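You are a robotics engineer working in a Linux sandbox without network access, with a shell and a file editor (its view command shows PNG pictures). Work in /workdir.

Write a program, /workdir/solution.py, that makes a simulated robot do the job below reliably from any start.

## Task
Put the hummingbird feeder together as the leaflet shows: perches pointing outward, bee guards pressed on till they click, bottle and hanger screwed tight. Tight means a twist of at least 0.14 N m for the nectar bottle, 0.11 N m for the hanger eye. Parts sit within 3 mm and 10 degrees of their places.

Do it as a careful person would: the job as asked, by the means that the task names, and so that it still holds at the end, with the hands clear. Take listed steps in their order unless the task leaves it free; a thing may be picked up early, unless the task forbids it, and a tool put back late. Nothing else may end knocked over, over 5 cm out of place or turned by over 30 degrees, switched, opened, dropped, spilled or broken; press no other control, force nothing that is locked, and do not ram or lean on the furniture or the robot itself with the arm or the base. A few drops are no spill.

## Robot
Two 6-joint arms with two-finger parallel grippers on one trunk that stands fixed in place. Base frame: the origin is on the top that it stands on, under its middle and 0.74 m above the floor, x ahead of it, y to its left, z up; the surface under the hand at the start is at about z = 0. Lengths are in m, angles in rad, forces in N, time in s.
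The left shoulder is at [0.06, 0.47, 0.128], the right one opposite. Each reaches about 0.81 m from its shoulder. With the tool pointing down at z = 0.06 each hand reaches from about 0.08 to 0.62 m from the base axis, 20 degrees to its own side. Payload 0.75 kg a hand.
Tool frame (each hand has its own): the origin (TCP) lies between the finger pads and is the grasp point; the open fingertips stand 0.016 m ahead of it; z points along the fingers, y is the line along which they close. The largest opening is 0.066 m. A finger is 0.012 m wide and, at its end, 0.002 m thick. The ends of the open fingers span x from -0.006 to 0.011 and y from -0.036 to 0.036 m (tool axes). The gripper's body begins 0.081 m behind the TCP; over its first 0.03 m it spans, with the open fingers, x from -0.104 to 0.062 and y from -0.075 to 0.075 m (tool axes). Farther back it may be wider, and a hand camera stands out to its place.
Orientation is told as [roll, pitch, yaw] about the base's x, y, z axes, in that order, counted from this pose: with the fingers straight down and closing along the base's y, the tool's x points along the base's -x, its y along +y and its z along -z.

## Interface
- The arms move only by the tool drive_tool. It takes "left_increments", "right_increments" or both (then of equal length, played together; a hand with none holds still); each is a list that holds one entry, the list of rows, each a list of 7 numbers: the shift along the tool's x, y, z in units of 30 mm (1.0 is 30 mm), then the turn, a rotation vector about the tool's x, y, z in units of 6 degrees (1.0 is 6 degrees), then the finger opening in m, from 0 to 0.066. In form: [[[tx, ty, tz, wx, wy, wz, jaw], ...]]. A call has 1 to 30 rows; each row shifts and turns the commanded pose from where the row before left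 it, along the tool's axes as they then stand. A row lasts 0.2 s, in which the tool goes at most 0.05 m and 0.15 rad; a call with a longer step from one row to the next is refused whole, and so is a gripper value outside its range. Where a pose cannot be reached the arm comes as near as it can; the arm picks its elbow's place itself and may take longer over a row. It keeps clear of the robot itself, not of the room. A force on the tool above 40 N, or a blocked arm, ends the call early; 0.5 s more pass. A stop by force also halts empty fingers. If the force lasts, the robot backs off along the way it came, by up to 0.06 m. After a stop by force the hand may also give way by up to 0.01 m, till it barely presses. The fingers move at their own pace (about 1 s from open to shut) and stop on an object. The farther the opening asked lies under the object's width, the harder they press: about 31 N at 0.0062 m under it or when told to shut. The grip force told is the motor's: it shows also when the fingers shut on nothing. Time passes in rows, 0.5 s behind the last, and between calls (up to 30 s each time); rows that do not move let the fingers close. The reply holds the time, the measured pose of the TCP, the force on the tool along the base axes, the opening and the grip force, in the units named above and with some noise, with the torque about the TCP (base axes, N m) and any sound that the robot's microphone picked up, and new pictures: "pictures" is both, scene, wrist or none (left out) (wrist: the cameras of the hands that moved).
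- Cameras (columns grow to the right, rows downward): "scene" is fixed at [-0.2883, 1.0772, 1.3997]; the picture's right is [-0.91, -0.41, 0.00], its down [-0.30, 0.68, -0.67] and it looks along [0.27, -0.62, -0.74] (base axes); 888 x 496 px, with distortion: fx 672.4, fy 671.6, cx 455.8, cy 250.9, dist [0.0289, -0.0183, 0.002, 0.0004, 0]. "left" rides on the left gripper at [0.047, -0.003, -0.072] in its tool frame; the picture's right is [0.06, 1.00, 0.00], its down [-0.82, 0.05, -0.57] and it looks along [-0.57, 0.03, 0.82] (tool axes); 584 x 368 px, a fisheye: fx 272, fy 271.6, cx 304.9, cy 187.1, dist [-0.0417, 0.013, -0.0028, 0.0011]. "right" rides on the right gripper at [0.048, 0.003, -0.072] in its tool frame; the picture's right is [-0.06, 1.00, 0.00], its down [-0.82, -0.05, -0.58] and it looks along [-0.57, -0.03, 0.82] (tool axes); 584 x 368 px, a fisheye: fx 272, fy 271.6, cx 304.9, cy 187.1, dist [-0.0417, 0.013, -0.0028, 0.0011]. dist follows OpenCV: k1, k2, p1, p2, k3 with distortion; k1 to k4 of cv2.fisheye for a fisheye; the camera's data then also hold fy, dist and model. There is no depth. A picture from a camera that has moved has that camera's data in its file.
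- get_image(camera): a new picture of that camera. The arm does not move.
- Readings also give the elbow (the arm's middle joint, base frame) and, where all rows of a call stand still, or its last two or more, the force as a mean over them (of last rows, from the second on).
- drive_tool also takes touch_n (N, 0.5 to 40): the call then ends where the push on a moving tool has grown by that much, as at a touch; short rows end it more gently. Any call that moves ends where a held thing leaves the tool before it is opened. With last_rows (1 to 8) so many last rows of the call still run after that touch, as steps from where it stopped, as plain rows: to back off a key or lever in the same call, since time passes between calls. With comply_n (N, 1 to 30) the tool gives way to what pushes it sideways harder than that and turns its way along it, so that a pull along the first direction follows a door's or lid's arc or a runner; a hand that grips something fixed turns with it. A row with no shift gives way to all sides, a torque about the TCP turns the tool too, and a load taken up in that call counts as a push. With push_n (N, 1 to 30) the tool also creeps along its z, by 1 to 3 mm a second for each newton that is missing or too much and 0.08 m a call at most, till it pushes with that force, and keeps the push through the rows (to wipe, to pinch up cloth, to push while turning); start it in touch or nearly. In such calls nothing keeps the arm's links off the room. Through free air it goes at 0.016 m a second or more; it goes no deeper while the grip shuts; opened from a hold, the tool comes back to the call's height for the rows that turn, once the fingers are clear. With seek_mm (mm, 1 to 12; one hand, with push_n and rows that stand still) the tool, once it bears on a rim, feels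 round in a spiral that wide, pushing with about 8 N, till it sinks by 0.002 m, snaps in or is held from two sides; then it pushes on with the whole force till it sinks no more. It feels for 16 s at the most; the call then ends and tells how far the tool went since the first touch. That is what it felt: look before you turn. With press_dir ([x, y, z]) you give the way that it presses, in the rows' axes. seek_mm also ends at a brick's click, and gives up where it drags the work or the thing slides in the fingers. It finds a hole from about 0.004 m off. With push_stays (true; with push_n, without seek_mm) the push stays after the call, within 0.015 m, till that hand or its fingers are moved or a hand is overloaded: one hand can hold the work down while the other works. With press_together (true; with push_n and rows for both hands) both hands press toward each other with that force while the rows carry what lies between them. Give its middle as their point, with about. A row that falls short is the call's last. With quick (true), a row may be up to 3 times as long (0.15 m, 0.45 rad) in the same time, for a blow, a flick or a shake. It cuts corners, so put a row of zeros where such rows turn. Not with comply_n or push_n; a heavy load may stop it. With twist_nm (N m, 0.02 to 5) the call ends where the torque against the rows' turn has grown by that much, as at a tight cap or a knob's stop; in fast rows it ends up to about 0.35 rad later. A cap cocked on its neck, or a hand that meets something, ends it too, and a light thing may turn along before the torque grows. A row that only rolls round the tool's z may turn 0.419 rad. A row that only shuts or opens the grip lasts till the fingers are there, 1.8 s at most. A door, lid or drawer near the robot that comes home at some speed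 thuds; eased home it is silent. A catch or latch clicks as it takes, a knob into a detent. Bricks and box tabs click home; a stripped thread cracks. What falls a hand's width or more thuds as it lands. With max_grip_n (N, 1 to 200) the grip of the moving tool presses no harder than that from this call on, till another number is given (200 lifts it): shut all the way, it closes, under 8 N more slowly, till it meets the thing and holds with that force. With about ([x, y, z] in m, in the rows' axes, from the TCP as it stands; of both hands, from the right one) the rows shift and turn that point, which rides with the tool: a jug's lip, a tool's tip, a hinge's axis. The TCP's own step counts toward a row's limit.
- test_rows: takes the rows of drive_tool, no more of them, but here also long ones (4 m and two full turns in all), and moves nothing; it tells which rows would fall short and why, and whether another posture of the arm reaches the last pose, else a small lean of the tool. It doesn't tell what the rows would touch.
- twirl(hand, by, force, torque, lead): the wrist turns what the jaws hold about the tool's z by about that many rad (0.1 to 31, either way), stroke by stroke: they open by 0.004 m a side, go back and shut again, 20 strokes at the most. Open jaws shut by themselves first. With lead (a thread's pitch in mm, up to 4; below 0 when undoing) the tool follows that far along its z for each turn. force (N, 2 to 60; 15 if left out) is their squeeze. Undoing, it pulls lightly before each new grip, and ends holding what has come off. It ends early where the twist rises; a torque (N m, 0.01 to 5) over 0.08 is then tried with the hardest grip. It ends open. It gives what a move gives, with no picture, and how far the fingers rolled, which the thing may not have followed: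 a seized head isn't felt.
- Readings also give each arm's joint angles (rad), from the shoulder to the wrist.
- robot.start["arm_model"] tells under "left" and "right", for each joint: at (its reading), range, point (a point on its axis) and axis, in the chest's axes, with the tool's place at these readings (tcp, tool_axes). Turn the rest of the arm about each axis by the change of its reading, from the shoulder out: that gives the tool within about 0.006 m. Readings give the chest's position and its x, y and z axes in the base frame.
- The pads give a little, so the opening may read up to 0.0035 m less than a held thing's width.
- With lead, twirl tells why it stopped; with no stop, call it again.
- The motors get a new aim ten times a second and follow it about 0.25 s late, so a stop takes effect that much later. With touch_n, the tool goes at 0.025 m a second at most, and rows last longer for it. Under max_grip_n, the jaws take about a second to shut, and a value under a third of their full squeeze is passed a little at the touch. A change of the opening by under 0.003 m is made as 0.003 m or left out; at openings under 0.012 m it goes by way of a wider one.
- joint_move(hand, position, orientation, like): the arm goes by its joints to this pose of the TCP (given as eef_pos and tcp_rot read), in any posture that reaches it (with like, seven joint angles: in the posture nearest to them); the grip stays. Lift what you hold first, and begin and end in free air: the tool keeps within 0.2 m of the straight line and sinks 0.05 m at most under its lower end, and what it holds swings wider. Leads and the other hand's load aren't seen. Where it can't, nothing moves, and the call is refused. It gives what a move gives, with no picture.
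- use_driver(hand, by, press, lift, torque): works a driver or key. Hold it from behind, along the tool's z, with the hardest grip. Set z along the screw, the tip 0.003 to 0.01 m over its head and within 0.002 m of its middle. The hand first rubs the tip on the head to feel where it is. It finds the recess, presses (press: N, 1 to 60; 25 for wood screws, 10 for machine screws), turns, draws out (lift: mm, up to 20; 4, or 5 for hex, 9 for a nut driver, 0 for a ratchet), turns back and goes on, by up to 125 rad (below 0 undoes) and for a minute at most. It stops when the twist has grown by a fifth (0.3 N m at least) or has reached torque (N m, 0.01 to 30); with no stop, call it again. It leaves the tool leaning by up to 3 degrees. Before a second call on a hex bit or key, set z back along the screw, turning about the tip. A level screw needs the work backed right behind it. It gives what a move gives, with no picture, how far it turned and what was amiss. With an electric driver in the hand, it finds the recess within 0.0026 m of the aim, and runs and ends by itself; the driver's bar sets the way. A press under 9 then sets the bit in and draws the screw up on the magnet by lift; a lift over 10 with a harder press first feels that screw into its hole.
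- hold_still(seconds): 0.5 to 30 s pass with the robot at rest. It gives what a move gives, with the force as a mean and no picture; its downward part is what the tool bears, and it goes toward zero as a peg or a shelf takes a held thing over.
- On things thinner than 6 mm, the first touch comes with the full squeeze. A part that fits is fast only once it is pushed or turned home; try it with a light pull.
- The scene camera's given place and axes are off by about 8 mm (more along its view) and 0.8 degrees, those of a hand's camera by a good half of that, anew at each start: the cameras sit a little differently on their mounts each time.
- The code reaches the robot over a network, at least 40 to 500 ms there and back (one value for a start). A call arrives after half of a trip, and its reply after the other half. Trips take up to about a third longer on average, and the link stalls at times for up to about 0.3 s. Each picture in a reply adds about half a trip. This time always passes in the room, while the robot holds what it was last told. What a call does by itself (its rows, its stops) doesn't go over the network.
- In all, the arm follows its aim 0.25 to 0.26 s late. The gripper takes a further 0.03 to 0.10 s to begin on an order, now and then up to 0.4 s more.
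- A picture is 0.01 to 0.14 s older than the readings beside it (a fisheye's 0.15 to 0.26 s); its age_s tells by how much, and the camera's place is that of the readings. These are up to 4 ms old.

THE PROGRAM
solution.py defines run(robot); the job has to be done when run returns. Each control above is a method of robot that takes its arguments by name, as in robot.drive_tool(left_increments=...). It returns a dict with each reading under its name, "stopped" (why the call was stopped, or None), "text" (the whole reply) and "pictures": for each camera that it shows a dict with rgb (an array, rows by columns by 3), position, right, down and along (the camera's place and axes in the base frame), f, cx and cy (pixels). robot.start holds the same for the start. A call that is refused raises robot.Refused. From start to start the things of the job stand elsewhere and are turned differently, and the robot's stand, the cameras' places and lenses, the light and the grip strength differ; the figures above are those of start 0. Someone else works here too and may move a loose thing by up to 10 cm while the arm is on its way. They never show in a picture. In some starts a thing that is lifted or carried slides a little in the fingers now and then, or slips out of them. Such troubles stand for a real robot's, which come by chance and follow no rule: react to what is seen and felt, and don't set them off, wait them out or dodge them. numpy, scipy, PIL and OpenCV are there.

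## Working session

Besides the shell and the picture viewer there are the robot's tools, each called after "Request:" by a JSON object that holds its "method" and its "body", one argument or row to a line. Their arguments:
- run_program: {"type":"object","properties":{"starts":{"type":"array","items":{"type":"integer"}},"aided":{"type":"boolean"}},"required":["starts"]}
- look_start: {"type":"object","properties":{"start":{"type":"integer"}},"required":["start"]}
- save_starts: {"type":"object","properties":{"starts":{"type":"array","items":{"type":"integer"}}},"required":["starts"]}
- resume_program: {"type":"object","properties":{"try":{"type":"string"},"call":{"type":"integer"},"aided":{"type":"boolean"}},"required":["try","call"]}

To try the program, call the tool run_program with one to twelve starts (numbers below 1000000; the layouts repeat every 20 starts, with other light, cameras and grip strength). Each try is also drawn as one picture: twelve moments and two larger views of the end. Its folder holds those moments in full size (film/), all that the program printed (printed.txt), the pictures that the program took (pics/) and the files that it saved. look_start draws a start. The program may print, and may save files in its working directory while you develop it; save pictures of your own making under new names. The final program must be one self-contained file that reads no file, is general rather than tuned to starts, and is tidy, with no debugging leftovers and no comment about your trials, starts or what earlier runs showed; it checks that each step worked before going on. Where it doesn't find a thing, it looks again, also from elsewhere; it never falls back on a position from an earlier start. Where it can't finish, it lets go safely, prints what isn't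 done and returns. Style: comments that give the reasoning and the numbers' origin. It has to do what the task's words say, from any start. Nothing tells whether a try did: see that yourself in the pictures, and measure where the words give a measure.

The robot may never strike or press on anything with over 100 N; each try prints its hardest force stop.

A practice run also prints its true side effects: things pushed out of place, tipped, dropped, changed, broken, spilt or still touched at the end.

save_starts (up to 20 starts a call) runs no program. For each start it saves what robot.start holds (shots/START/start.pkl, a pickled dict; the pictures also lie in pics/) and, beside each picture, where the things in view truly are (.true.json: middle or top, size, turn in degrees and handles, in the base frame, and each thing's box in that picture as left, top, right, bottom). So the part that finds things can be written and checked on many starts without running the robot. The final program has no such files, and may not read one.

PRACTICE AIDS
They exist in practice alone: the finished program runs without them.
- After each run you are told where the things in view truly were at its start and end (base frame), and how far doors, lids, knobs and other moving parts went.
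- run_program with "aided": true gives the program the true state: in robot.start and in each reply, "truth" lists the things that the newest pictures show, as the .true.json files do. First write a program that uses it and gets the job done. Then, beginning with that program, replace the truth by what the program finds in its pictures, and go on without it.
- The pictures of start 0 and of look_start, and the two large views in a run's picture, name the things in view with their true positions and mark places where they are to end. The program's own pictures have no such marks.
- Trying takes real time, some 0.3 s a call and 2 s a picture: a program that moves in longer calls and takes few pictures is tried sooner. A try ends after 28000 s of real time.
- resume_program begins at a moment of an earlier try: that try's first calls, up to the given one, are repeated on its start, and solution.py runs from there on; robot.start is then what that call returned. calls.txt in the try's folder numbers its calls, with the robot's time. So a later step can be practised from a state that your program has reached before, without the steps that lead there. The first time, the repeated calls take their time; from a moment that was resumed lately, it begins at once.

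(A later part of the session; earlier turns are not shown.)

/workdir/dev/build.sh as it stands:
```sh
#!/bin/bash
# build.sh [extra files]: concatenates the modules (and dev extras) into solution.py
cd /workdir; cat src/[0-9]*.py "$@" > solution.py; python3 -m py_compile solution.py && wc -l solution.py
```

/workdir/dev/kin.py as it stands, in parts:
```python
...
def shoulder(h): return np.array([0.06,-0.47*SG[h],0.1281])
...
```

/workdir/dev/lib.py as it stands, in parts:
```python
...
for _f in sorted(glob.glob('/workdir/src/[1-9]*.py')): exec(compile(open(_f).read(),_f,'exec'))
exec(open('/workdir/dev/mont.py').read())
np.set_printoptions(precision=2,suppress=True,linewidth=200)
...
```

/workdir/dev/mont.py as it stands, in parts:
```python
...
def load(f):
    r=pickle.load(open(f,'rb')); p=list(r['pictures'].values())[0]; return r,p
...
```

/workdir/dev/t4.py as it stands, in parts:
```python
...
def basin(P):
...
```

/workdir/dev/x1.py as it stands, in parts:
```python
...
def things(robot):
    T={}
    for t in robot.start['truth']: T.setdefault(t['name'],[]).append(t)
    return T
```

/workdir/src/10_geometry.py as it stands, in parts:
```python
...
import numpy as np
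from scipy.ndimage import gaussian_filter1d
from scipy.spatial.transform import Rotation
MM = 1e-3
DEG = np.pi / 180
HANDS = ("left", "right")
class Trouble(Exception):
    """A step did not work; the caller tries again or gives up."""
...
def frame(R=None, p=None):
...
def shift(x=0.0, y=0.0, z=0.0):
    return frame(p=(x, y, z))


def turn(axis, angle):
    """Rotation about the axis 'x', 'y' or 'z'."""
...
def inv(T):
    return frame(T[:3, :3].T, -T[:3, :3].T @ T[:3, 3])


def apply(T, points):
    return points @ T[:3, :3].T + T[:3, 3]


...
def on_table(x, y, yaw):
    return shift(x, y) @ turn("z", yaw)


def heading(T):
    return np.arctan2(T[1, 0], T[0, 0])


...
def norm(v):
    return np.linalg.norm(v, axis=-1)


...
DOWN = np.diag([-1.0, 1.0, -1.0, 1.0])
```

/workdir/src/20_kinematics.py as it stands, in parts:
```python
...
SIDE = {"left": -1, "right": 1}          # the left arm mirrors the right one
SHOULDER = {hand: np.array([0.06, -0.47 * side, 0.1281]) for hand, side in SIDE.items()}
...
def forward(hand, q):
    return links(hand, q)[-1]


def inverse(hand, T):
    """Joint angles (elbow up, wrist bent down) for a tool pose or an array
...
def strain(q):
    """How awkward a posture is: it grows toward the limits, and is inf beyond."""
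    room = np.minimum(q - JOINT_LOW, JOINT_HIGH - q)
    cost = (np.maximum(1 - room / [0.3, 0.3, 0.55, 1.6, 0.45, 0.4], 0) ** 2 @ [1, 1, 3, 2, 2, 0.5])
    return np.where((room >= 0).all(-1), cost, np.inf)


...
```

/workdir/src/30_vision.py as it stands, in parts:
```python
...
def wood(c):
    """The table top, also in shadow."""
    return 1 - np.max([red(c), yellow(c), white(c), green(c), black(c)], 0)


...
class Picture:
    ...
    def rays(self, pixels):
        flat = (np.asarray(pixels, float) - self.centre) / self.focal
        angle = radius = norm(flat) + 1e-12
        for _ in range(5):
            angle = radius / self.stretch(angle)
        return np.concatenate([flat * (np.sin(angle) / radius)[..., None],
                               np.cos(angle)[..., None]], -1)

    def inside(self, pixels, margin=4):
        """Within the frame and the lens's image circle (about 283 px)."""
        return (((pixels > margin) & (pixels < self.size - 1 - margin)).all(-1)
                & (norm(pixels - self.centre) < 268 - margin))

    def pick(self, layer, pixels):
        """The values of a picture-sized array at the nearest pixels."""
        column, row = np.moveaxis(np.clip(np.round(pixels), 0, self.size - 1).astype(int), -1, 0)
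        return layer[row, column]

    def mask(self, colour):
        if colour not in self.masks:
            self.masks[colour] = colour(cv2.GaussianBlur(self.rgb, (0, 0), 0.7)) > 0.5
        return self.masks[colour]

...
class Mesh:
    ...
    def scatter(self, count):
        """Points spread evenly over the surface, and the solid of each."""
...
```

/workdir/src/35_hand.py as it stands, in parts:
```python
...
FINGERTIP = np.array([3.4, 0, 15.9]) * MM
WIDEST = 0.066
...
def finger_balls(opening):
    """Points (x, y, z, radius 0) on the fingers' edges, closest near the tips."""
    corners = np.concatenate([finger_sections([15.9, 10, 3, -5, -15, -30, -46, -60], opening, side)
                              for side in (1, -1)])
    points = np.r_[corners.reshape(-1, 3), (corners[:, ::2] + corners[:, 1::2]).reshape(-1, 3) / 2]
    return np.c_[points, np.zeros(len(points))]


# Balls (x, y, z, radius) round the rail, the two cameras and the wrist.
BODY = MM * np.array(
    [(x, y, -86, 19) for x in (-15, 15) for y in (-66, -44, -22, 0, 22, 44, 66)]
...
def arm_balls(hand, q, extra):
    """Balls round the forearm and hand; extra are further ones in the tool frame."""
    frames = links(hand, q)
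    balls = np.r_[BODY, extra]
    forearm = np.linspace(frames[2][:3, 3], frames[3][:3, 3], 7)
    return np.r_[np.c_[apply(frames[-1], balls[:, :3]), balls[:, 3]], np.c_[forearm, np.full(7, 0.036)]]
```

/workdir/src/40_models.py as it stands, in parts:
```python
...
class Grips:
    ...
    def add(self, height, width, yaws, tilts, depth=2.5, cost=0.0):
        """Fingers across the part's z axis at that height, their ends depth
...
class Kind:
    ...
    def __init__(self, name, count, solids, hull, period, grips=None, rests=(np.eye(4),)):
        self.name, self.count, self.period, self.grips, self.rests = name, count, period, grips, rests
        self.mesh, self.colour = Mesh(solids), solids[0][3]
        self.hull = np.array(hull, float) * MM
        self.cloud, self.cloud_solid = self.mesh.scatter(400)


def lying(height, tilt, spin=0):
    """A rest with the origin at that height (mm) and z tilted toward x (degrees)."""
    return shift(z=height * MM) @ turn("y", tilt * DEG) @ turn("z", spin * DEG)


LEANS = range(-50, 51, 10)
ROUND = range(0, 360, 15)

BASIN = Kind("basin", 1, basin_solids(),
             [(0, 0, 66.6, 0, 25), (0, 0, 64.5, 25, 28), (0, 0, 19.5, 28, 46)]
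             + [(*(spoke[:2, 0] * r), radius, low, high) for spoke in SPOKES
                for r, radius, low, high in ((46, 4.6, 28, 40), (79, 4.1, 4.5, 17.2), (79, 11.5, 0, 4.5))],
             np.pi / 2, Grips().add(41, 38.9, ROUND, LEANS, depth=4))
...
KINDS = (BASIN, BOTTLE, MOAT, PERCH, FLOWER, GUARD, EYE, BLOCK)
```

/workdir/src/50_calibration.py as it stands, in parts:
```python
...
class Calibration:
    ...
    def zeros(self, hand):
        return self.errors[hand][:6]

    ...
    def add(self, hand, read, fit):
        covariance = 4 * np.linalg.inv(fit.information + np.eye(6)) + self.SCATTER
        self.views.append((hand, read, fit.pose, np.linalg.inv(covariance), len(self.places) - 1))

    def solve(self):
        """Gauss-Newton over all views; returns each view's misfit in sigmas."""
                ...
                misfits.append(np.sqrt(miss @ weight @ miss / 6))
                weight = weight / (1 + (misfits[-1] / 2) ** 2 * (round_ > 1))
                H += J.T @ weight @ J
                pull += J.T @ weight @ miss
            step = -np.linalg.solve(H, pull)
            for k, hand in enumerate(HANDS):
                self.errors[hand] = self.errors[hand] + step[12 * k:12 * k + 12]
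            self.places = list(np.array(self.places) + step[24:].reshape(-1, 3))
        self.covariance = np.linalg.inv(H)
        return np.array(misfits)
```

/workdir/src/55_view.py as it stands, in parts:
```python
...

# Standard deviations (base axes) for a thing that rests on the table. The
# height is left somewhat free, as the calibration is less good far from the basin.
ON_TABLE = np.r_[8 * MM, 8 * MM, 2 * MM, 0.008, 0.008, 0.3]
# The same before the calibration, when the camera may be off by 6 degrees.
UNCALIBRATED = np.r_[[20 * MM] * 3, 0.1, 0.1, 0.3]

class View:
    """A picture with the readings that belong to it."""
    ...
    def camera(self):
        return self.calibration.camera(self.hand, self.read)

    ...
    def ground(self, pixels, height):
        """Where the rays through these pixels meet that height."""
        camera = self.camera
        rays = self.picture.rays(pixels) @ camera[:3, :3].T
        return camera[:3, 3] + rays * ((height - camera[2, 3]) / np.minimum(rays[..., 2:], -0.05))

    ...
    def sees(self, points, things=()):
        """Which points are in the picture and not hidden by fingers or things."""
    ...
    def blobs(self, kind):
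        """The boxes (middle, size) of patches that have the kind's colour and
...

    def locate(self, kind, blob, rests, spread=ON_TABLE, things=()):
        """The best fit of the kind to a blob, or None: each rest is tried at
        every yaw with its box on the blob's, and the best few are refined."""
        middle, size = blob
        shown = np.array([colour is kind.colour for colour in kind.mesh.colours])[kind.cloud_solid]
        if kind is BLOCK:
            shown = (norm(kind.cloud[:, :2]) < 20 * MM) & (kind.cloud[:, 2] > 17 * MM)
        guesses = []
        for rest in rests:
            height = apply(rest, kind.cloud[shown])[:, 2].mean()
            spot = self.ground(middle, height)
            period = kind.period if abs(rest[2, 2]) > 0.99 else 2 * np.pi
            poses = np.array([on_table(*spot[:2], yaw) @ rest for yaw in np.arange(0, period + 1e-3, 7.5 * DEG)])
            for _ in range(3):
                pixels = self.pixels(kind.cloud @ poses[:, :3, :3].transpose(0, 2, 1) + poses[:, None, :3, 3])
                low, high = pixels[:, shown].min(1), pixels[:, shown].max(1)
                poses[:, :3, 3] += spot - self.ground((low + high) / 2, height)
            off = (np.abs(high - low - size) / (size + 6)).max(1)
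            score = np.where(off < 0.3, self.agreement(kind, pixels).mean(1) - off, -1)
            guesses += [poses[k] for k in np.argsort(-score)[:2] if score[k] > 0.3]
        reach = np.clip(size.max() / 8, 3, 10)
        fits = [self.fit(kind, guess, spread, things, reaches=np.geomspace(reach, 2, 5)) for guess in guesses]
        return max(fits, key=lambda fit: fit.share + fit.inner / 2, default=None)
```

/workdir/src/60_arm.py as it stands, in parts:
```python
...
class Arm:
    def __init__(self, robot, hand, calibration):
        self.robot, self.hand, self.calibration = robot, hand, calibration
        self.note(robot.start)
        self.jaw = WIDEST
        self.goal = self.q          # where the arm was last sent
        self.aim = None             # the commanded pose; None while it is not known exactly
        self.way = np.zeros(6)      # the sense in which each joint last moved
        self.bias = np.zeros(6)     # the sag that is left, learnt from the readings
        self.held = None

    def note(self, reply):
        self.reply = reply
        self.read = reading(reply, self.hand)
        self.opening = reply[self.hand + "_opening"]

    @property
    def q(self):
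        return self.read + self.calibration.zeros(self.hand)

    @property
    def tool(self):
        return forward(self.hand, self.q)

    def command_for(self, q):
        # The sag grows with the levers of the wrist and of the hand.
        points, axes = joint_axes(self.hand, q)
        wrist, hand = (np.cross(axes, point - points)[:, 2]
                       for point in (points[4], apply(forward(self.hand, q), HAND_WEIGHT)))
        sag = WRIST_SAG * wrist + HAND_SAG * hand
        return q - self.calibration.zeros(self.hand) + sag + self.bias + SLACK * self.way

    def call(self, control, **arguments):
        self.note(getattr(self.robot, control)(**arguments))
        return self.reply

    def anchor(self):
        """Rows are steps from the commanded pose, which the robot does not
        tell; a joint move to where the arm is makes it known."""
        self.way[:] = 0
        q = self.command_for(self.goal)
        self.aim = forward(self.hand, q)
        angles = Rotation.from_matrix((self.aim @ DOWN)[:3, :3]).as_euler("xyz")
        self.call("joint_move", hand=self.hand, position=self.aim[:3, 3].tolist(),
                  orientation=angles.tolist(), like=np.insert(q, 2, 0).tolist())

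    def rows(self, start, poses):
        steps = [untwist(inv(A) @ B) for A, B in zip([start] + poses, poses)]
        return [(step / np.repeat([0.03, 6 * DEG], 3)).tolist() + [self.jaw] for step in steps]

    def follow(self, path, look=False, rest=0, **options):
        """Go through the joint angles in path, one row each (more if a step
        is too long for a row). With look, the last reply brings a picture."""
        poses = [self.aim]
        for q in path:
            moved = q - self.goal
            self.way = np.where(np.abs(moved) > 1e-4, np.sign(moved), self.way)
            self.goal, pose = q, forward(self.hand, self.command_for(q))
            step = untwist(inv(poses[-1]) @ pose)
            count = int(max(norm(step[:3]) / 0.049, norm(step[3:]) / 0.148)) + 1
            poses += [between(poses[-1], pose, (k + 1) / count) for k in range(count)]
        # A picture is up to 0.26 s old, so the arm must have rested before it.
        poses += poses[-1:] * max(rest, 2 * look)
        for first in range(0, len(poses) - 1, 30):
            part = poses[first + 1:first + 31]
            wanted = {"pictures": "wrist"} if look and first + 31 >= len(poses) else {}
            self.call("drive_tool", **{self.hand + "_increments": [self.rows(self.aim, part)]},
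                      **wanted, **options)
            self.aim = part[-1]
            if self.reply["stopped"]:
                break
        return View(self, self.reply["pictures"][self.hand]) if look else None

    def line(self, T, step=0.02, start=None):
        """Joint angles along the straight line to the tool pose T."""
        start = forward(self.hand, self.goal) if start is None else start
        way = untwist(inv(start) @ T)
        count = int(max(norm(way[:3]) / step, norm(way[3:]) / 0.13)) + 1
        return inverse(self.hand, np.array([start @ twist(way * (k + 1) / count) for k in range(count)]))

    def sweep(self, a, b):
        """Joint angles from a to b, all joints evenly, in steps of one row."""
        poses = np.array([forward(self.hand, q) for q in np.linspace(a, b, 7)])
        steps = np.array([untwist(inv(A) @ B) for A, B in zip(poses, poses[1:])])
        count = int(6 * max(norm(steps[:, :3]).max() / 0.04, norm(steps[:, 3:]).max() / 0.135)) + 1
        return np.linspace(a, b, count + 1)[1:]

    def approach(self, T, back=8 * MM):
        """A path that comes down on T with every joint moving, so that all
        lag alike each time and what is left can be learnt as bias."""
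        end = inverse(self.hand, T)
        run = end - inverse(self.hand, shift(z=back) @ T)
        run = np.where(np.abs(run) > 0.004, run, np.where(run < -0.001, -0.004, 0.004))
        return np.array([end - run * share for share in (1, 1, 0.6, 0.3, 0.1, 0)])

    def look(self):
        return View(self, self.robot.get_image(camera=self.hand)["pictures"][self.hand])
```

View /workdir/pics/a.png

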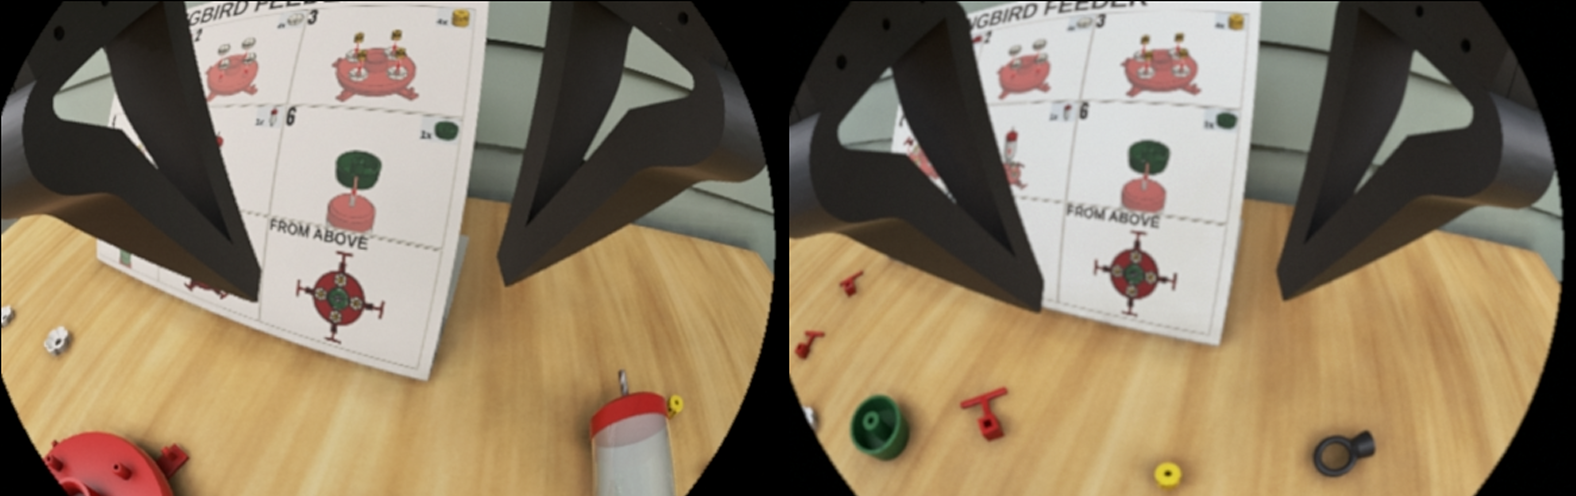

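```bash
cd /workdir && python3 - <<'E'
import re
s=open('src/60_arm.py').read()
s=s.replace("""        self.aim = None             # the commanded pose; None while it is not known exactly
""","""        self.aim = None             # the commanded pose
        self.anchored = False       # whether that is known exactly
""")
s=s.replace("""    @property
    def tool(self):
        return forward(self.hand, self.q)
""","""    @property
    def pose(self):
        return forward(self.hand, self.q)

    @property
    def target(self):
        return forward(self.hand, self.goal)

    @property
    def gripping(self):
        return self.reply[self.hand + "_grip_force"] > 3 and self.opening > 4 * MM

    def balls(self, q, opening=None):
        \"\"\"Balls round the arm and what it holds.\"\"\"
        extra = finger_balls(max(self.opening, self.jaw) if opening is None else opening)
        if self.held:
            points = apply(self.held.local, self.held.kind.cloud[::4])
            extra = np.r_[extra, np.c_[points, np.full(len(points), 2 * MM)]]
        return arm_balls(self.hand, q, extra)
""")
s=s.replace("""        self.aim = forward(self.hand, q)
        angles""","""        self.aim, self.anchored = forward(self.hand, q), True
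        angles""")
s=s.replace("""    def rows(self, start, poses):""","""    def lose_aim(self):
        \"\"\"After a stop or a push the command is only about where the arm is.\"\"\"
        self.way[:] = 0
        self.goal, self.anchored = self.q, False
        self.aim = forward(self.hand, self.command_for(self.goal))

    def rows(self, start, poses):""")
s=s.replace("""            self.aim = part[-1]
            if self.reply["stopped"]:
                break
""","""            self.aim = part[-1]
            fell_short = "out of reach" in self.reply["text"] or "would meet" in self.reply["text"]
            if self.reply["stopped"] or fell_short:
                log("STOP", self.hand, self.reply["stopped"], extra_text(self.reply))  #D
                self.lose_aim()
                if options:
                    return None
                raise Trouble(f"the {self.hand} arm stopped: {self.reply['stopped'] or 'out of reach'}")
""")
s=s.replace("""        poses = [self.aim]
        for q in path:""","""        if np.isnan(path).any():
            raise Trouble(f"the {self.hand} arm cannot reach there")
        poses = [self.aim]
        for q in path:""")
s=s.replace("start = forward(self.hand, self.goal) if start is None else start","start = self.target if start is None else start")
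s=s[:s.index("    def look(self):")]+'''    def settle(self, T, point=FINGERTIP, within=0.7 * MM, tries=4):
        """Bring the tool to T, judged at that point of it, by the readings."""
        for _ in range(tries):
            self.follow(self.approach(T))
            miss = norm(apply(self.pose, point) - apply(T, point))
            if miss < within:
                break
            self.bias = np.clip(self.bias + 0.7 * (self.goal - self.q), -0.03, 0.03)

    def move(self, offset, step=0.02, **options):
        """Go straight on by this offset, told in the base axes."""
        return self.follow(self.line(frame(p=offset) @ self.target, step), **options)

    def set_jaw(self, jaw, look=False):
        self.jaw = float(np.clip(jaw, 0, WIDEST))
        return self.follow([], look, rest=2)

    def look(self):
        return View(self, self.robot.get_image(camera=self.hand)["pictures"][self.hand])
'''
s=s.replace("""        self.note(getattr(self.robot, control)(**arguments))
        return self.reply""","""        self.note(getattr(self.robot, control)(**arguments))
        count_call(self, control)  #D
        return self.reply""")
open('src/60_arm.py','w').write(s)
s=open('src/35_hand.py').read()
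s=s.replace('''"""Points (x, y, z, radius 0) on the fingers' edges, closest near the tips."""''','''"""Small balls (x, y, z, radius) on the fingers' edges, closest near the tips."""''')
s=s.replace("return np.c_[points, np.zeros(len(points))]","return np.c_[points, MM * np.interp(points[:, 2], [-0.06, 0.016], [5, 1.2])]")
s=s.replace("# Balls (x, y, z, radius) round the rail, the two cameras and the wrist.\nBODY = MM * np.array(","# Balls round the rail, the two cameras and the wrist, with 4 mm to spare.\nBODY = [0, 0, 0, 4 * MM] + MM * np.array(")
open('src/35_hand.py','w').write(s)
E
cat > src/65_world.py <<'E'


# ---------------------------------------------------------------------------
# The map of the table.
# ---------------------------------------------------------------------------

# The robot's mast and its arms' feet as cylinders (x, y, radius, bottom, top).
ROBOT = np.array([(0, 0, 0.055, -1, 2)] + [(*SHOULDER[hand][:2], 0.105, -1, 0.17) for hand in HANDS])
# The table in cells of 1 cm, as far as the arms reach.
CELLS = np.stack(np.meshgrid(np.arange(0, 0.8, 0.01), np.arange(-0.66, 0.661, 0.01), [0.0],
                             indexing="ij"), -1)[:, :, 0]
LEAFLET_SLOPE = 60 * DEG        # it leans back a little more than this


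def gaps(cylinders, points):
    """Each point's distance from the nearest upright cylinder; below 0 inside."""
    out = norm(points[..., None, :2] - cylinders[:, :2]) - cylinders[:, 2]
    over = np.maximum(cylinders[:, 3] - points[..., None, 2], points[..., None, 2] - cylinders[:, 4])
    return (np.hypot(np.maximum(out, 0), np.maximum(over, 0)) + np.minimum(np.maximum(out, over), 0)).min(-1)


class Thing:
    """A part that lies on the table, or rides on a parent: a hand or the basin."""

    def __init__(self, kind, pose):
        self.kind, self.parent, self.local = kind, None, pose
        self.view, self.range = None, np.inf    # the view it was measured in, and from how far

    @property
    def pose(self):
        return self.local if self.parent is None else self.parent.pose @ self.local

    @property
    def middle(self):
        return apply(self.pose, self.kind.middle)

    @property
    def rest(self):
        """The number of the kind's rest that it lies in."""
        return int(np.argmax([rest[2, :3] @ self.pose[2, :3] if self.kind.period else
                              -abs(rest[2, 2] - self.pose[2, 2]) for rest in self.kind.rests]))

    @property
    def levelled(self):
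        """The pose without the errors in height and tilt."""
        rest = self.kind.rests[self.rest]
        flat = self.pose @ inv(rest)
        if abs(rest[2, 2]) < 0.9:
            return on_table(*flat[:2, 3], np.arctan2(*self.pose[1::-1, 2])) @ rest
        return on_table(*flat[:2, 3], heading(flat)) @ rest

    def attach(self, parent, pose):
        self.parent, self.local = parent, pose if parent is None else inv(parent.pose) @ pose


class World:
    def __init__(self, arms):
        self.arms, self.things = arms, []
        self.bare, self.paper, self.seen = np.zeros((3, *CELLS.shape[:2]), bool)
        self.leaflet = np.full(CELLS.shape[1], 9.0)     # the x of its foot at each y

    def all(self, kind):
        return [thing for thing in self.things if thing.kind is kind]

    def loose(self, kind):
        return [thing for thing in self.all(kind) if thing.parent is None]

    def before(self, view, middle, radius, but=None):
        """The things that may hide some of a ball from the view."""
        eye = view.camera[:3, 3]
        way = (middle - eye) / norm(middle - eye)
        return [thing for thing in self.things if thing is not but
                and norm(np.cross(thing.middle - eye, way)) < radius + thing.kind.radius
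                and (thing.middle - middle) @ way < radius + thing.kind.radius]

    def update(self, view):
        """Follow the known things in a picture, and look for those missing."""
        for thing in [thing for thing in self.things if thing.parent is None]:
            self.track(view, thing)
        for kind in KINDS:
            for blob in view.blobs(kind) if len(self.all(kind)) < kind.count else ():
                self.discover(view, kind, blob)
        cells = CELLS.reshape(-1, 3)
        distance = norm(CELLS - view.camera[:3, 3])
        shown = view.sees(cells).reshape(distance.shape) & (distance < 0.5)
        self.seen |= shown & (distance < 0.36)
        pixels = view.pixels(CELLS)
        self.bare |= shown & view.picture.pick(view.picture.mask(wood), pixels)
        self.paper |= shown & view.picture.pick(view.picture.mask(white), pixels)
        # The leaflet is the large white patch where no view has shown wood.
        _, labels, stats, _ = cv2.connectedComponentsWithStats(cv2.morphologyEx(
            (self.paper & ~self.bare).astype(np.uint8), cv2.MORPH_OPEN, np.ones((2, 2))))
        sheet = (labels > 0) & (stats[labels, cv2.CC_STAT_WIDTH] > 17)
        self.leaflet = minimum_filter1d(np.where(sheet, CELLS[..., 0] - 0.005, 9).min(0), 5)

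    def track(self, view, thing):
        kind, distance = thing.kind, norm(thing.middle - view.camera[:3, 3])
        others = self.before(view, thing.middle, kind.radius, thing)
        points = apply(thing.pose, kind.cloud[::3])
        shown = view.sees(points, others)
        if distance > 0.4 or shown.mean() < (0.15 if kind is BASIN else 0.4):
            return
        fit = view.fit(kind, thing.levelled, kind.spread, others, reaches=(6, 4, 3, 2, 2))
        if fit.share < 0.8:
            near = [blob for blob in view.blobs(kind) if self.owner(view, kind, blob) is thing]
            fits = [view.locate(kind, blob, kind.rests, kind.spread, others) for blob in near]
            fit = max([fit] + [f for f in fits if f], key=lambda f: f.share + 0.1 * (f is fit))
        if fit.count > 12 and fit.share > kind.share:
            if distance < 1.3 * thing.range or norm(apply(fit.place, kind.middle) - thing.middle) > 0.01:
                thing.local, thing.view, thing.range = fit.place, view, distance
        elif (distance < 1.3 * thing.range and shown.mean() > 0.6
              and view.picture.pick(view.picture.mask(kind.colour), view.pixels(points[shown])).mean() < 0.15):
            log("gone", kind.name, thing.middle)  #D
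            self.forget(thing)

    def forget(self, thing):
        """Strike a thing from the map; what is fitted to it is kept aside."""
        self.things.remove(thing)

    def owner(self, view, kind, blob):
        """The known thing of that colour that a blob belongs to, if any."""
        eye, ray = view.camera[:3, 3], view.camera[:3, :3] @ view.picture.rays(blob[0])
        offs = [(norm(np.cross(thing.middle - eye, ray)) - thing.kind.radius, k)
                for k, thing in enumerate(self.things) if kind.colour in thing.kind.mesh.colours]
        off, k = min(offs, default=(np.inf, 0))
        return self.things[k] if off < (12 * MM if off < np.inf and self.things[k].kind is kind else 0) else None

    def discover(self, view, kind, blob):
        spot = view.ground(blob[0], 0.01)
        if (len(self.all(kind)) >= kind.count or self.owner(view, kind, blob)
                or norm(spot - view.camera[:3, 3]) > 0.45):
            return
        others = self.before(view, spot, kind.radius)
        fit = view.locate(kind, blob, kind.rests, kind.spread, others)
        if fit and fit.count > 14 and fit.share > kind.share + 0.08:
            thing = Thing(kind, fit.place)
            if all(norm(thing.middle - other.middle) > kind.radius for other in self.all(kind)):
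                thing.view, thing.range = view, norm(thing.middle - view.camera[:3, 3])
                self.things.append(thing)

    def clearance(self, arm, balls, ignore=(), floor=0.0, spare=0.0):
        """The least gap between balls and their surroundings, with that much
        more to spare round the loose things."""
        points, radii = balls[:, :3], balls[:, 3]
        foot = np.interp(points[:, 1], CELLS[0, :, 1], self.leaflet)
        found = [points[:, 2] - floor, gaps(ROBOT, points),
                 (foot - points[:, 0]) * np.sin(LEAFLET_SLOPE) + points[:, 2] * np.cos(LEAFLET_SLOPE)]
        for thing in self.things:
            if thing not in ignore and thing.parent is not arm:
                pose = thing.pose
                if norm(points - apply(pose, thing.kind.middle)).min() < thing.kind.radius + 0.09:
                    found.append(gaps(thing.kind.hull, apply(inv(pose), points))
                                 - spare * (thing.parent is None and thing.kind is not BASIN))
        other = self.arms[1 - self.arms.index(arm)]
        if norm(points - other.pose[:3, 3]).min() < 0.35:
            others = arm_balls(other.hand, other.q, finger_balls(other.opening)[::4])
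            found.append((norm(points[:, None] - others[:, :3]) - others[:, 3]).min(1) - 0.01)
        return (np.min(found, 0) - radii).min()
E
cat > src/70_motion.py <<'E'


# ---------------------------------------------------------------------------
# Getting about and looking about.
# ---------------------------------------------------------------------------

TRAVEL_GAP = 15 * MM        # a fast arm strays about 10 mm from its path


class Scout:
    """Moves the arms clear of what is on the map, and fills the map."""

    def __init__(self, robot):
        self.robot, self.calibration = robot, Calibration(robot.start)
        self.arms = [Arm(robot, hand, self.calibration) for hand in HANDS]
        self.world = World(self.arms)
        self.dice = np.random.default_rng(0)
        self.height = 0.12      # of an empty hand under way, till the map is made

    def raised(self, arm, q, height):
        """A path from q till nothing of the hand or its load is under that
        height: straight up as far as it reaches, then by the shoulder."""
        balls = arm.balls(q)
        rise, T = height - (balls[:, 2] - balls[:, 3]).min(), forward(arm.hand, q)
        path = [q]
        count = int(np.ceil(max(rise, 0) / 0.025))
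        for k in range(1, count + 1):
            above = inverse(arm.hand, shift(z=rise * k / count) @ T)
            if not np.isfinite(strain(above)):
                above = path[-1] - [0, rise / count / norm(T[:2, 3] - SHOULDER[arm.hand][:2]), 0, 0, 0, 0]
            path.append(above)
        return np.array(path)

    def route(self, arm, end):
        """The lowest clear path to the joint angles end: up, across and down."""
        def gap(path):
            return min(self.world.clearance(arm, arm.balls(q)) for q in path)

        # A load is carried low, so that it comes to no harm should it slip.
        heights = [h for h in (0.022, 0.04, 0.056, 0.07) if arm.held] + [self.height, 0.12, 0.17, 0.25]
        least = [min(gap([q]), TRAVEL_GAP) - 3 * MM for q in (arm.goal, end)]
        best = (0, None)
        for height in heights:
            up, down = self.raised(arm, arm.goal, height), self.raised(arm, end, height)[::-1]
            if gap(up) < min(least[0], 2 * MM) or gap(down) < min(least[1], 2 * MM):
                continue
            straight = arm.line(forward(arm.hand, down[0]), 0.035, forward(arm.hand, up[-1]))
            middles = [arm.sweep(up[-1], down[0])]
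            if np.isfinite(strain(straight)).all() and np.abs(np.diff(np.r_[up[-1:], straight], axis=0)).max() < 0.3:
                middles.insert(0, straight)
            # Else round by the side, drawn in toward the shoulder.
            drawn_in = (up[-1] + down[0]) / 2 + [0, -0.4, 0.4, 0, 0, 0]
            middles.append(np.r_[arm.sweep(up[-1], drawn_in), arm.sweep(drawn_in, down[0])])
            for middle in middles:
                path = np.r_[up[1:], middle, down[1:]]
                room = gap(middle) - min(gap(up[-1:]), gap(down[:1]), TRAVEL_GAP) + 2 * MM
                if room > 0 and (gap(middle) > TRAVEL_GAP or height > 0.2):
                    return path
                best = max(best, (gap(middle), path), key=lambda option: option[0])
        if best[1] is None:
            raise Trouble(f"there is no clear way for the {arm.hand} arm")
        return best[1]

    def travel(self, arm, T, look=False):
        """Go to the tool pose T, with the other arm out of the way."""
        end = inverse(arm.hand, T)
        if not np.isfinite(strain(end)):
            raise Trouble(f"the {arm.hand} arm cannot reach there")
        if not arm.anchored:
            arm.anchor()
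        return arm.follow(self.route(arm, end), look)

    def park(self, arm):
        T = shift(0.27, -0.5 * SIDE[arm.hand], 0.24) @ DOWN
        if norm(arm.target[:3, 3] - T[:3, 3]) > 0.01:
            self.travel(arm, T)

    def other(self, arm):
        return self.arms[1 - self.arms.index(arm)]

    def viewpoints(self, arm, point, distance, tilts=(-40, -25, -10, 5, 20, 35), aside=0.25):
        """Postures in which the camera sees a point from that far, that much
        (rad) off the picture's middle, away from the fingers; and how steeply."""
        mount = self.calibration.mount(arm.hand)
        poses = np.array([turn("z", yaw * DEG) @ turn("y", tilt * DEG) @ DOWN for yaw in ROUND for tilt in tilts])
        cameras = poses @ mount
        aims = cameras[:, :3, 2] * np.cos(aside) - cameras[:, :3, 1] * np.sin(aside)
        poses[:, :3, 3] = point - distance * aims - cameras[:, :3, 3]
        q = inverse(arm.hand, poses)
        fine = np.isfinite(strain(q))
        return q[fine], -aims[fine, 2]

    def airy(self, arm, q):
        """Whether a posture is fit for looking from."""
        balls = arm.balls(q)
        return ((balls[:, 2] - balls[:, 3]).min() > 0.75 * self.height
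                and (balls[:, 0] + balls[:, 3] - balls[:, 2] / 2).max() < (0.5 if self.height > 0.1 else 0.7)
                and self.world.clearance(arm, balls) > 0.02)

    def look_at(self, point, distance=0.27, arms=None, shake=0.0):
        """Look at a point with the arm that does it best; shake varies the view."""
        options = []
        for arm in arms or self.arms:
            for farther in (0, 0.06, 0.12):
                q, steep = self.viewpoints(arm, point, distance + farther)
                cost = (strain(q) + 6 * (1 - steep) + 25 * farther + 0.4 * norm(q - arm.goal)
                        + shake * self.dice.random(len(q)))
                options += zip(cost, itertools.repeat(arm), q)
        for _, arm, q in sorted(options, key=lambda option: option[0]):
            if self.airy(arm, q):
                self.park(self.other(arm))
                arm.jaw = arm.jaw if arm.held else WIDEST
                return self.travel(arm, forward(arm.hand, q), look=True)
        return None

    def search(self, done, near=None, shake=0.0):
        """Look over the table, beginning near a point, till done() is true."""
        world = self.world
        reach = np.min([norm(CELLS[..., :2] - SHOULDER[hand][:2]) for hand in HANDS], 0)
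        area = (reach < 0.72) & (gaps(ROBOT, CELLS) > 0.02) & (CELLS[..., 0] < 0.67)
        world.seen[:] = False
        while not done():
            left = area & ~world.seen & (CELLS[..., 0] < world.leaflet)
            # The thickest patch of unseen cells that is near comes first.
            worth = uniform_filter(left.astype(float), 17) * left
            if left.sum() < 30:
                return False
            start = self.last if near is None else near
            cell = CELLS.reshape(-1, 3)[np.argmax(worth / (0.3 + norm(CELLS - start)) ** (1 if near is None else 6))]
            view = self.look_at(cell if world.seen.any() or near is None else near, shake=shake)
            if view:
                world.update(view)
                log("search", view.hand, cell[:2], left.sum(), len(world.things))  #D
            world.seen |= norm(CELLS - cell) < (0.04 if view else 0.08)
            self.last = cell
        return True

    def spot_basin(self, view):
        """The middle of the largest red patch, if it is as large as the basin."""
        for middle, size in sorted(view.blobs(BASIN), key=lambda blob: -blob[1].prod()):
            spot = view.ground(middle, 0.02)
            if size.max() / view.picture.focal[0] * norm(spot - view.camera[:3, 3]) > 0.095:
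                return spot, (middle, size)
        return None, None

    def find_basin(self, arm):
        """Roughly where the basin is, without trust in the calibration."""
        for x, y in [(0.3, 0), (0.4, -0.15), (0.2, -0.15), (0.2, 0.15), (0.4, 0.15), (0.3, -0.35), (0.3, 0.35)]:
            view = self.look_at(np.array([x, y, 0]), 0.3, [arm], shake=1)
            spot = self.spot_basin(view)[0] if view else None
            if spot is not None:
                return spot
        raise Trouble("the basin is not to be seen")

    def calibrate(self, arm, count, distances):
        """Add that many views of the basin, each as unlike the others as may be."""
        calibration, used = self.calibration, []
        spot = np.r_[calibration.places[-1][:2], 0.02] if calibration.places else self.find_basin(arm)
        self.park(self.other(arm))
        arm.jaw = WIDEST
        for attempt in range(2 * count + 4):
            q = np.concatenate([self.viewpoints(arm, spot, distance, aside=aside)[0]
                                for distance in distances for aside in (0.1, 0.3)])
            novelty = np.min([norm((q - u) * [2, 2, 2, 2, 2, 0.6]) for u in used], 0) if used else -norm(q - arm.goal)
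            order = np.argsort(0.5 * strain(q) - novelty)
            used.append(next((q[k] for k in order if self.airy(arm, q[k])), None))
            if used[-1] is None:
                break
            view = self.travel(arm, forward(arm.hand, used[-1]), look=True)
            seen, blob = self.spot_basin(view)
            fits = [view.locate(BASIN, blob, BASIN.rests, UNCALIBRATED)] if blob else []
            if calibration.places:
                fits.append(view.fit(BASIN, on_table(*calibration.places[-1]), UNCALIBRATED, reaches=(10, 7, 4, 3, 2, 2)))
            fit = max(filter(None, fits), key=lambda f: f.share + f.inner / 2, default=None)
            log("cal", arm.hand, fit and round(fit.share, 2), fit and fit.count, end="; ")  #D
            if fit and fit.share > 0.7 and fit.count > 60:
                calibration.add(arm.hand, view.read, fit)
                spot, count = np.r_[calibration.places[-1][:2], 0.02], count - 1
                if count == 0:
                    return
            else:
                spot = self.find_basin(arm) if seen is None else seen
        raise Trouble(f"the {arm.hand} camera cannot be calibrated on the basin")

    def survey(self):
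        for arm in self.arms:
            arm.anchor()
        for arm in self.arms:
            self.calibrate(arm, 6, (0.2, 0.26, 0.33))
        self.last = np.r_[self.calibration.places[-1][:2], 0]
        self.search(lambda: False)
        self.height = 0.075
E
python3 - <<'E'
s=open('/workdir/src/50_calibration.py').read()
s=s.replace('''        covariance = 4 * np.linalg.inv(fit.information + np.eye(6)) + self.SCATTER
        self.views.append((hand, read, fit.pose, np.linalg.inv(covariance), len(self.places) - 1))
''','''        """Take in a view of the basin. If it does not agree with the others,
        the basin has been moved, and a new place is begun."""
        weight = np.linalg.inv(4 * np.linalg.inv(fit.information + np.eye(6)) + self.SCATTER)
        if self.places:
            before = dict(self.errors), list(self.places)
            quarters = np.round((self.places[-1][2] - heading(fit.place)) / BASIN.period)
            spin = turn("z", quarters * BASIN.period)
            change = np.kron(np.eye(2), spin[:3, :3])
            self.views.append((hand, read, fit.pose @ spin, change.T @ weight @ change, len(self.places) - 1))
            misfit = self.solve()
            if misfit[-1] < 4 and np.abs(self.errors[hand] / self.SPREAD).max() < 4:
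                return
            log("NEW PLACE", misfit, self.errors[hand] / self.SPREAD)  #D
            self.views.pop()
            self.errors, self.places = before
        self.places.append(np.r_[fit.place[:2, 3], heading(fit.place)])
        self.views.append((hand, read, fit.pose, weight, len(self.places) - 1))
        self.solve()
''')
s=s.replace("        self.covariance = np.linalg.inv(H)\n","")
open('/workdir/src/50_calibration.py','w').write(s)
s=open('/workdir/src/10_geometry.py').read()
s=s.replace("import gaussian_filter1d","import gaussian_filter1d, minimum_filter1d, uniform_filter")
open('/workdir/src/10_geometry.py','w').write(s)
s=open('/workdir/src/40_models.py').read()
s=s.replace('''        self.cloud, self.cloud_solid = self.mesh.scatter(400)
''','''        self.cloud, self.cloud_solid = self.mesh.scatter(400)
        self.middle = (self.mesh.vertices.min(0) + self.mesh.vertices.max(0)) / 2
        self.radius = norm(self.mesh.vertices - self.middle).max()
        # How far a guess of its pose on the table may be off (base axes). The
        # height is left somewhat free, as the calibration is not perfect.
        round_ = period == 0 and rests[0][2, 2] > 0.9
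        self.spread = np.r_[8 * MM, 8 * MM, 2 * MM, 0.008, 0.008, 0.001 if round_ and len(rests) == 1 else 0.3]
        # The share of its outline that a true fit finds at the least.
        self.share = 0.47 if name == "nectar bottle" else 0.57
''')
open('/workdir/src/40_models.py','w').write(s)
s=open('/workdir/src/55_view.py').read()
a=s.index("# Standard deviations (base axes)"); b=s.index("UNCALIBRATED =")
s=s[:a]+"# How far a guess may be off before the calibration, when the camera may be\n# turned by 6 degrees.\n"+s[b:]
s=s.replace("rests, spread=ON_TABLE, things=()","rests, spread, things=()")
open('/workdir/src/55_view.py','w').write(s)
E
cat > dev/log.py <<'E'


import pickle, os, time
np.set_printoptions(precision=3, suppress=True, linewidth=220)
LOG = open("log.txt", "a") if os.getcwd() != "/workdir" else None
CALLS = [0]
def log(*a, end="\n"):
    print(*a, end=end, file=LOG, flush=True)
def extra_text(reply):
    keys = ("time_s", "left_", "right_", "chest", "left joints", "right joints")
    return " | ".join(l for l in reply["text"].split("\n") if not l.startswith(keys))[:400]
def count_call(arm, control):
    CALLS[0] += 1
    t = extra_text(arm.reply)
    if t and "picture" not in t[:12]: log("   text:", t)
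def snap(name, view, fits=()):
    pic = view.picture; M = np.array([[-2, 0, 584 * 2], [0, -2, 368 * 2]], float)
    im = cv2.warpAffine(pic.rgb.clip(0, 255).astype(np.uint8), M, (584 * 2, 368 * 2), flags=cv2.INTER_CUBIC)
    for f in fits:
        if hasattr(f, "line"):
            for p, g in zip(f.line["pixels"] @ M[:, :2].T + M[:, 2], f.good):
                cv2.circle(im, (int(p[0] * 16), int(p[1] * 16)), 11, (0, 255, 0) if g else (0, 80, 255), -1, cv2.LINE_AA, 4)
    SNAPS[0] += 1
    os.makedirs("snaps", exist_ok=True)
    cv2.imwrite(f"snaps/{SNAPS[0]:03d}_{name.replace(' ', '')}.jpg", im[..., ::-1], [1, 88])
    return SNAPS[0]
SNAPS = [0]
E
cat > dev/e2.py <<'E'

def run(robot):
    s = Scout(robot)
    s.survey()
    for t in s.world.things: print(t.kind.name, t.middle.round(3), round(t.range, 2), end="; ")
    print(s.world.leaflet[::6].round(2), CALLS)
    for a in s.arms: a.robot = None
    s.robot = None
    pickle.dump(dict(errors=s.calibration.errors, seat=s.calibration.seat, things=[(t.kind.name, t.pose) for t in s.world.things], leaflet=s.world.leaflet), open("map.pkl", "wb"))
E
sed -i "s#^exec(open('/workdir/dev/mont.py').read())#exec(open('/workdir/dev/log.py').read()); exec(open('/workdir/dev/mont.py').read())#" dev/lib.py
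dev/build.sh dev/log.py dev/e2.py; cat dev/mont.py; python3 -c "
import json;d=json.load(open('/workdir/shots/4/pics/000_scene.true.json'));print(d if isinstance(d,list) else d.keys())" | cut -c1-900; ls shots
```

```text
1357 solution.py
import cv2,numpy as np,pickle,glob,sys,os
def load(f):
    r=pickle.load(open(f,'rb')); p=list(r['pictures'].values())[0]; return r,p
def mont(ims,cols,out,labels=None):
    H=max(i.shape[0] for i in ims);W=max(i.shape[1] for i in ims)
    t=[]
    for k,i in enumerate(ims):
        a=np.zeros((H,W,3),np.uint8); a[:i.shape[0],:i.shape[1]]=i
        if labels: cv2.putText(a,str(labels[k]),(3,14),0,0.5,(0,0,255),1,cv2.LINE_AA)
        t.append(a)
    while len(t)%cols: t.append(t[0]*0)
    cv2.imwrite(out,np.vstack([np.hstack(t[i:i+cols]) for i in range(0,len(t),cols)])[:,:,::-1])
def crop(im,c,w,h,s):
    M=np.array([[-s,0,w*s/2+s*c[0]],[0,-s,h*s/2+s*c[1]]],float)
    return cv2.warpAffine(im,M,(int(w*s),int(h*s)),flags=cv2.INTER_CUBIC)
dict_keys(['time_s', 'things'])
0
1
10
11
12
13
14
15
16
17
18
19
2
3
4
5
6
7
8
9
```

Request:
{"method": "run_program", "body": {
  "starts": [1,5]
}}

```text
start 1: the program ran to its end; ended at 182 s after 45 calls; force stops 0; side effects: none; picture: runs/009_start1/film.png
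truly, at the start (base frame, m): feeder basin middle [0.363, 0.059, 0.023], turned -4.0 degrees; feeder flower middle [0.348, 0.358, 0.005], turned -146.0 degrees; feeder perch middle [0.474, 0.23, 0.007], turned -147.0 degrees; feeder flower middle [0.27, 0.231, 0.005], turned 33.0 degrees; feeder perch middle [0.221, 0.419, 0.007], turned 115.0 degrees; feeder flower middle [0.409, -0.114, 0.005], turned -7.0 degrees; feeder perch middle [0.591, 0.309, 0.007], turned -138.0 degrees; feeder flower middle [0.218, 0.128, 0.005], turned -43.0 degrees; feeder perch middle [0.506, 0.088, 0.007], turned 71.0 degrees; ant moat middle [0.406, -0.187, 0.012], turned -69.0 degrees; bee guard middle [0.445, -0.301, 0.008], turned -177.0 degrees; bee guard middle [0.471, -0.086, 0.008], turned -141.0 degrees; bee guard middle [0.327, -0.079, 0.008], turned 33.0 degrees; bee guard middle [0.608, -0.238, 0.008], turned -133.0 degrees; nectar bottle middle [0.271, -0.229, 0.028], turned -97.0 degrees; hanger eye middle [0.507, -0.381, 0.007], turned -149.0 degrees
truly, at the end (base frame, m): feeder basin middle [0.363, 0.059, 0.023], turned -4.0 degrees; feeder flower middle [0.348, 0.358, 0.005], turned -146.0 degrees; feeder perch middle [0.474, 0.23, 0.007], turned -147.0 degrees; feeder flower middle [0.27, 0.231, 0.005], turned 33.0 degrees; feeder perch middle [0.221, 0.419, 0.007], turned 115.0 degrees; feeder flower middle [0.409, -0.114, 0.005], turned -7.0 degrees; feeder perch middle [0.591, 0.309, 0.007], turned -138.0 degrees; feeder flower middle [0.218, 0.128, 0.005], turned -43.0 degrees; feeder perch middle [0.506, 0.088, 0.007], turned 71.0 degrees; ant moat middle [0.406, -0.187, 0.012], turned -69.0 degrees; bee guard middle [0.471, -0.086, 0.008], turned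 -141.0 degrees; bee guard middle [0.327, -0.079, 0.008], turned 33.0 degrees; nectar bottle middle [0.271, -0.229, 0.028], turned -97.0 degrees; hanger eye middle [0.507, -0.381, 0.007], turned -149.0 degrees; bottle drying block middle [0.33, -0.335, 0.011], turned -90.0 degrees
basin [0.358 0.062 0.021] 0.25; ant moat [ 0.401 -0.182  0.012] 0.28; perch [0.501 0.091 0.006] 0.4; flower [0.21  0.131 0.006] 0.3; flower [ 0.406 -0.111  0.005] 0.39; bee guard [ 0.323 -0.078  0.007] 0.37; perch [0.583 0.315 0.006] 0.27; perch [0.467 0.234 0.006] 0.34; flower [0.339 0.362 0.005] 0.29; perch [0.211 0.422 0.005] 0.31; flower [0.262 0.234 0.006] 0.27; nectar bottle [ 0.267 -0.226  0.028] 0.25; bee guard [ 0.442 -0.296  0.008] 0.33; hanger eye [ 0.505 -0.376  0.007] 0.33; drying block [ 0.326 -0.33   0.011] 0.29; bee guard [ 0.605 -0.232  0.008] 0.3; bee guard [ 0.468 -0.083  0.008] 0.39; [9.   9.   9.   9.   9.   9.   9.   9.   0.62 0.62 0.6  0.6  0.62 0.62 0.6  0.6  9.   9.   9.   9.   9.   9.   9.  ] [45]

start 5: the program ran to its end; ended at 205 s after 47 calls; force stops 0; side effects: none; picture: runs/009_start5/film.png
truly, at the start (base frame, m): feeder basin middle [0.354, -0.061, 0.023], turned -83.0 degrees; feeder flower middle [0.44, 0.265, 0.005], turned -47.0 degrees; feeder perch middle [0.186, 0.152, 0.007], turned -81.0 degrees; feeder flower middle [0.459, 0.078, 0.005], turned -164.0 degrees; feeder perch middle [0.154, 0.018, 0.007], turned -65.0 degrees; feeder flower middle [0.2, -0.197, 0.005], turned 87.0 degrees; feeder perch middle [0.293, 0.176, 0.007], turned -112.0 degrees; feeder flower middle [0.114, 0.232, 0.005], turned 40.0 degrees; feeder perch middle [0.456, 0.146, 0.007], turned -175.0 degrees; ant moat middle [0.509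, -0.042, 0.012], turned 142.0 degrees; bee guard middle [0.174, -0.118, 0.008], turned -20.0 degrees; bee guard middle [0.212, -0.077, 0.008], turned 18.0 degrees; bee guard middle [0.112, -0.231, 0.008], turned 179.0 degrees; bee guard middle [0.504, -0.367, 0.008], turned 172.0 degrees; nectar bottle middle [0.37, -0.54, 0.028], turned -99.0 degrees; hanger eye middle [0.41, -0.208, 0.007], turned -97.0 degrees
truly, at the end (base frame, m): feeder basin middle [0.354, -0.061, 0.023], turned -83.0 degrees; feeder flower middle [0.44, 0.265, 0.005], turned -47.0 degrees; feeder perch middle [0.186, 0.152, 0.007], turned -81.0 degrees; feeder flower middle [0.459, 0.078, 0.005], turned -164.0 degrees; feeder perch middle [0.154, 0.018, 0.007], turned -65.0 degrees; feeder flower middle [0.2, -0.197, 0.005], turned 87.0 degrees; feeder perch middle [0.293, 0.176, 0.007], turned -112.0 degrees; feeder flower middle [0.114, 0.232, 0.005], turned 40.0 degrees; feeder perch middle [0.456, 0.146, 0.007], turned -175.0 degrees; ant moat middle [0.509, -0.042, 0.012], turned 142.0 degrees; bee guard middle [0.174, -0.118, 0.008], turned -20.0 degrees; bee guard middle [0.212, -0.077, 0.008], turned 18.0 degrees; bee guard middle [0.112, -0.231, 0.008], turned 179.0 degrees; bee guard middle [0.504, -0.367, 0.008], turned 172.0 degrees; nectar bottle middle [0.37, -0.54, 0.028], turned -99.0 degrees; hanger eye middle [0.41, -0.208, 0.007], turned -97.0 degrees
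basin [ 0.357 -0.06   0.023] 0.36; perch [0.464 0.146 0.006] 0.36; perch [0.297 0.174 0.006] 0.35; flower [0.463 0.077 0.005] 0.31; flower [ 0.2   -0.195  0.005] 0.37; bee guard [ 0.177 -0.114  0.007] 0.31; bee guard [ 0.114 -0.226  0.007] 0.26; hanger eye [ 0.412 -0.207  0.006] 0.28; ant moat [ 0.513 -0.044  0.012] 0.25; flower [0.442 0.265 0.006] 0.28; perch [0.194 0.154 0.006] 0.28; flower [0.117 0.229 0.006] 0.28; perch [0.158 0.017 0.007] 0.26; bee guard [ 0.216 -0.072  0.007] 0.34; nectar bottle [ 0.369 -0.541  0.027] 0.34; drying block [ 0.329 -0.435  0.011] 0.31; bee guard [ 0.504 -0.368  0.008] 0.28; [9.   9.   9.   9.   9.   9.   9.   9.   0.6  0.6  0.6  0.6  0.6  0.6  0.6  0.62 9.   9.   9.   9.   9.   9.   9.  ] [47]
```

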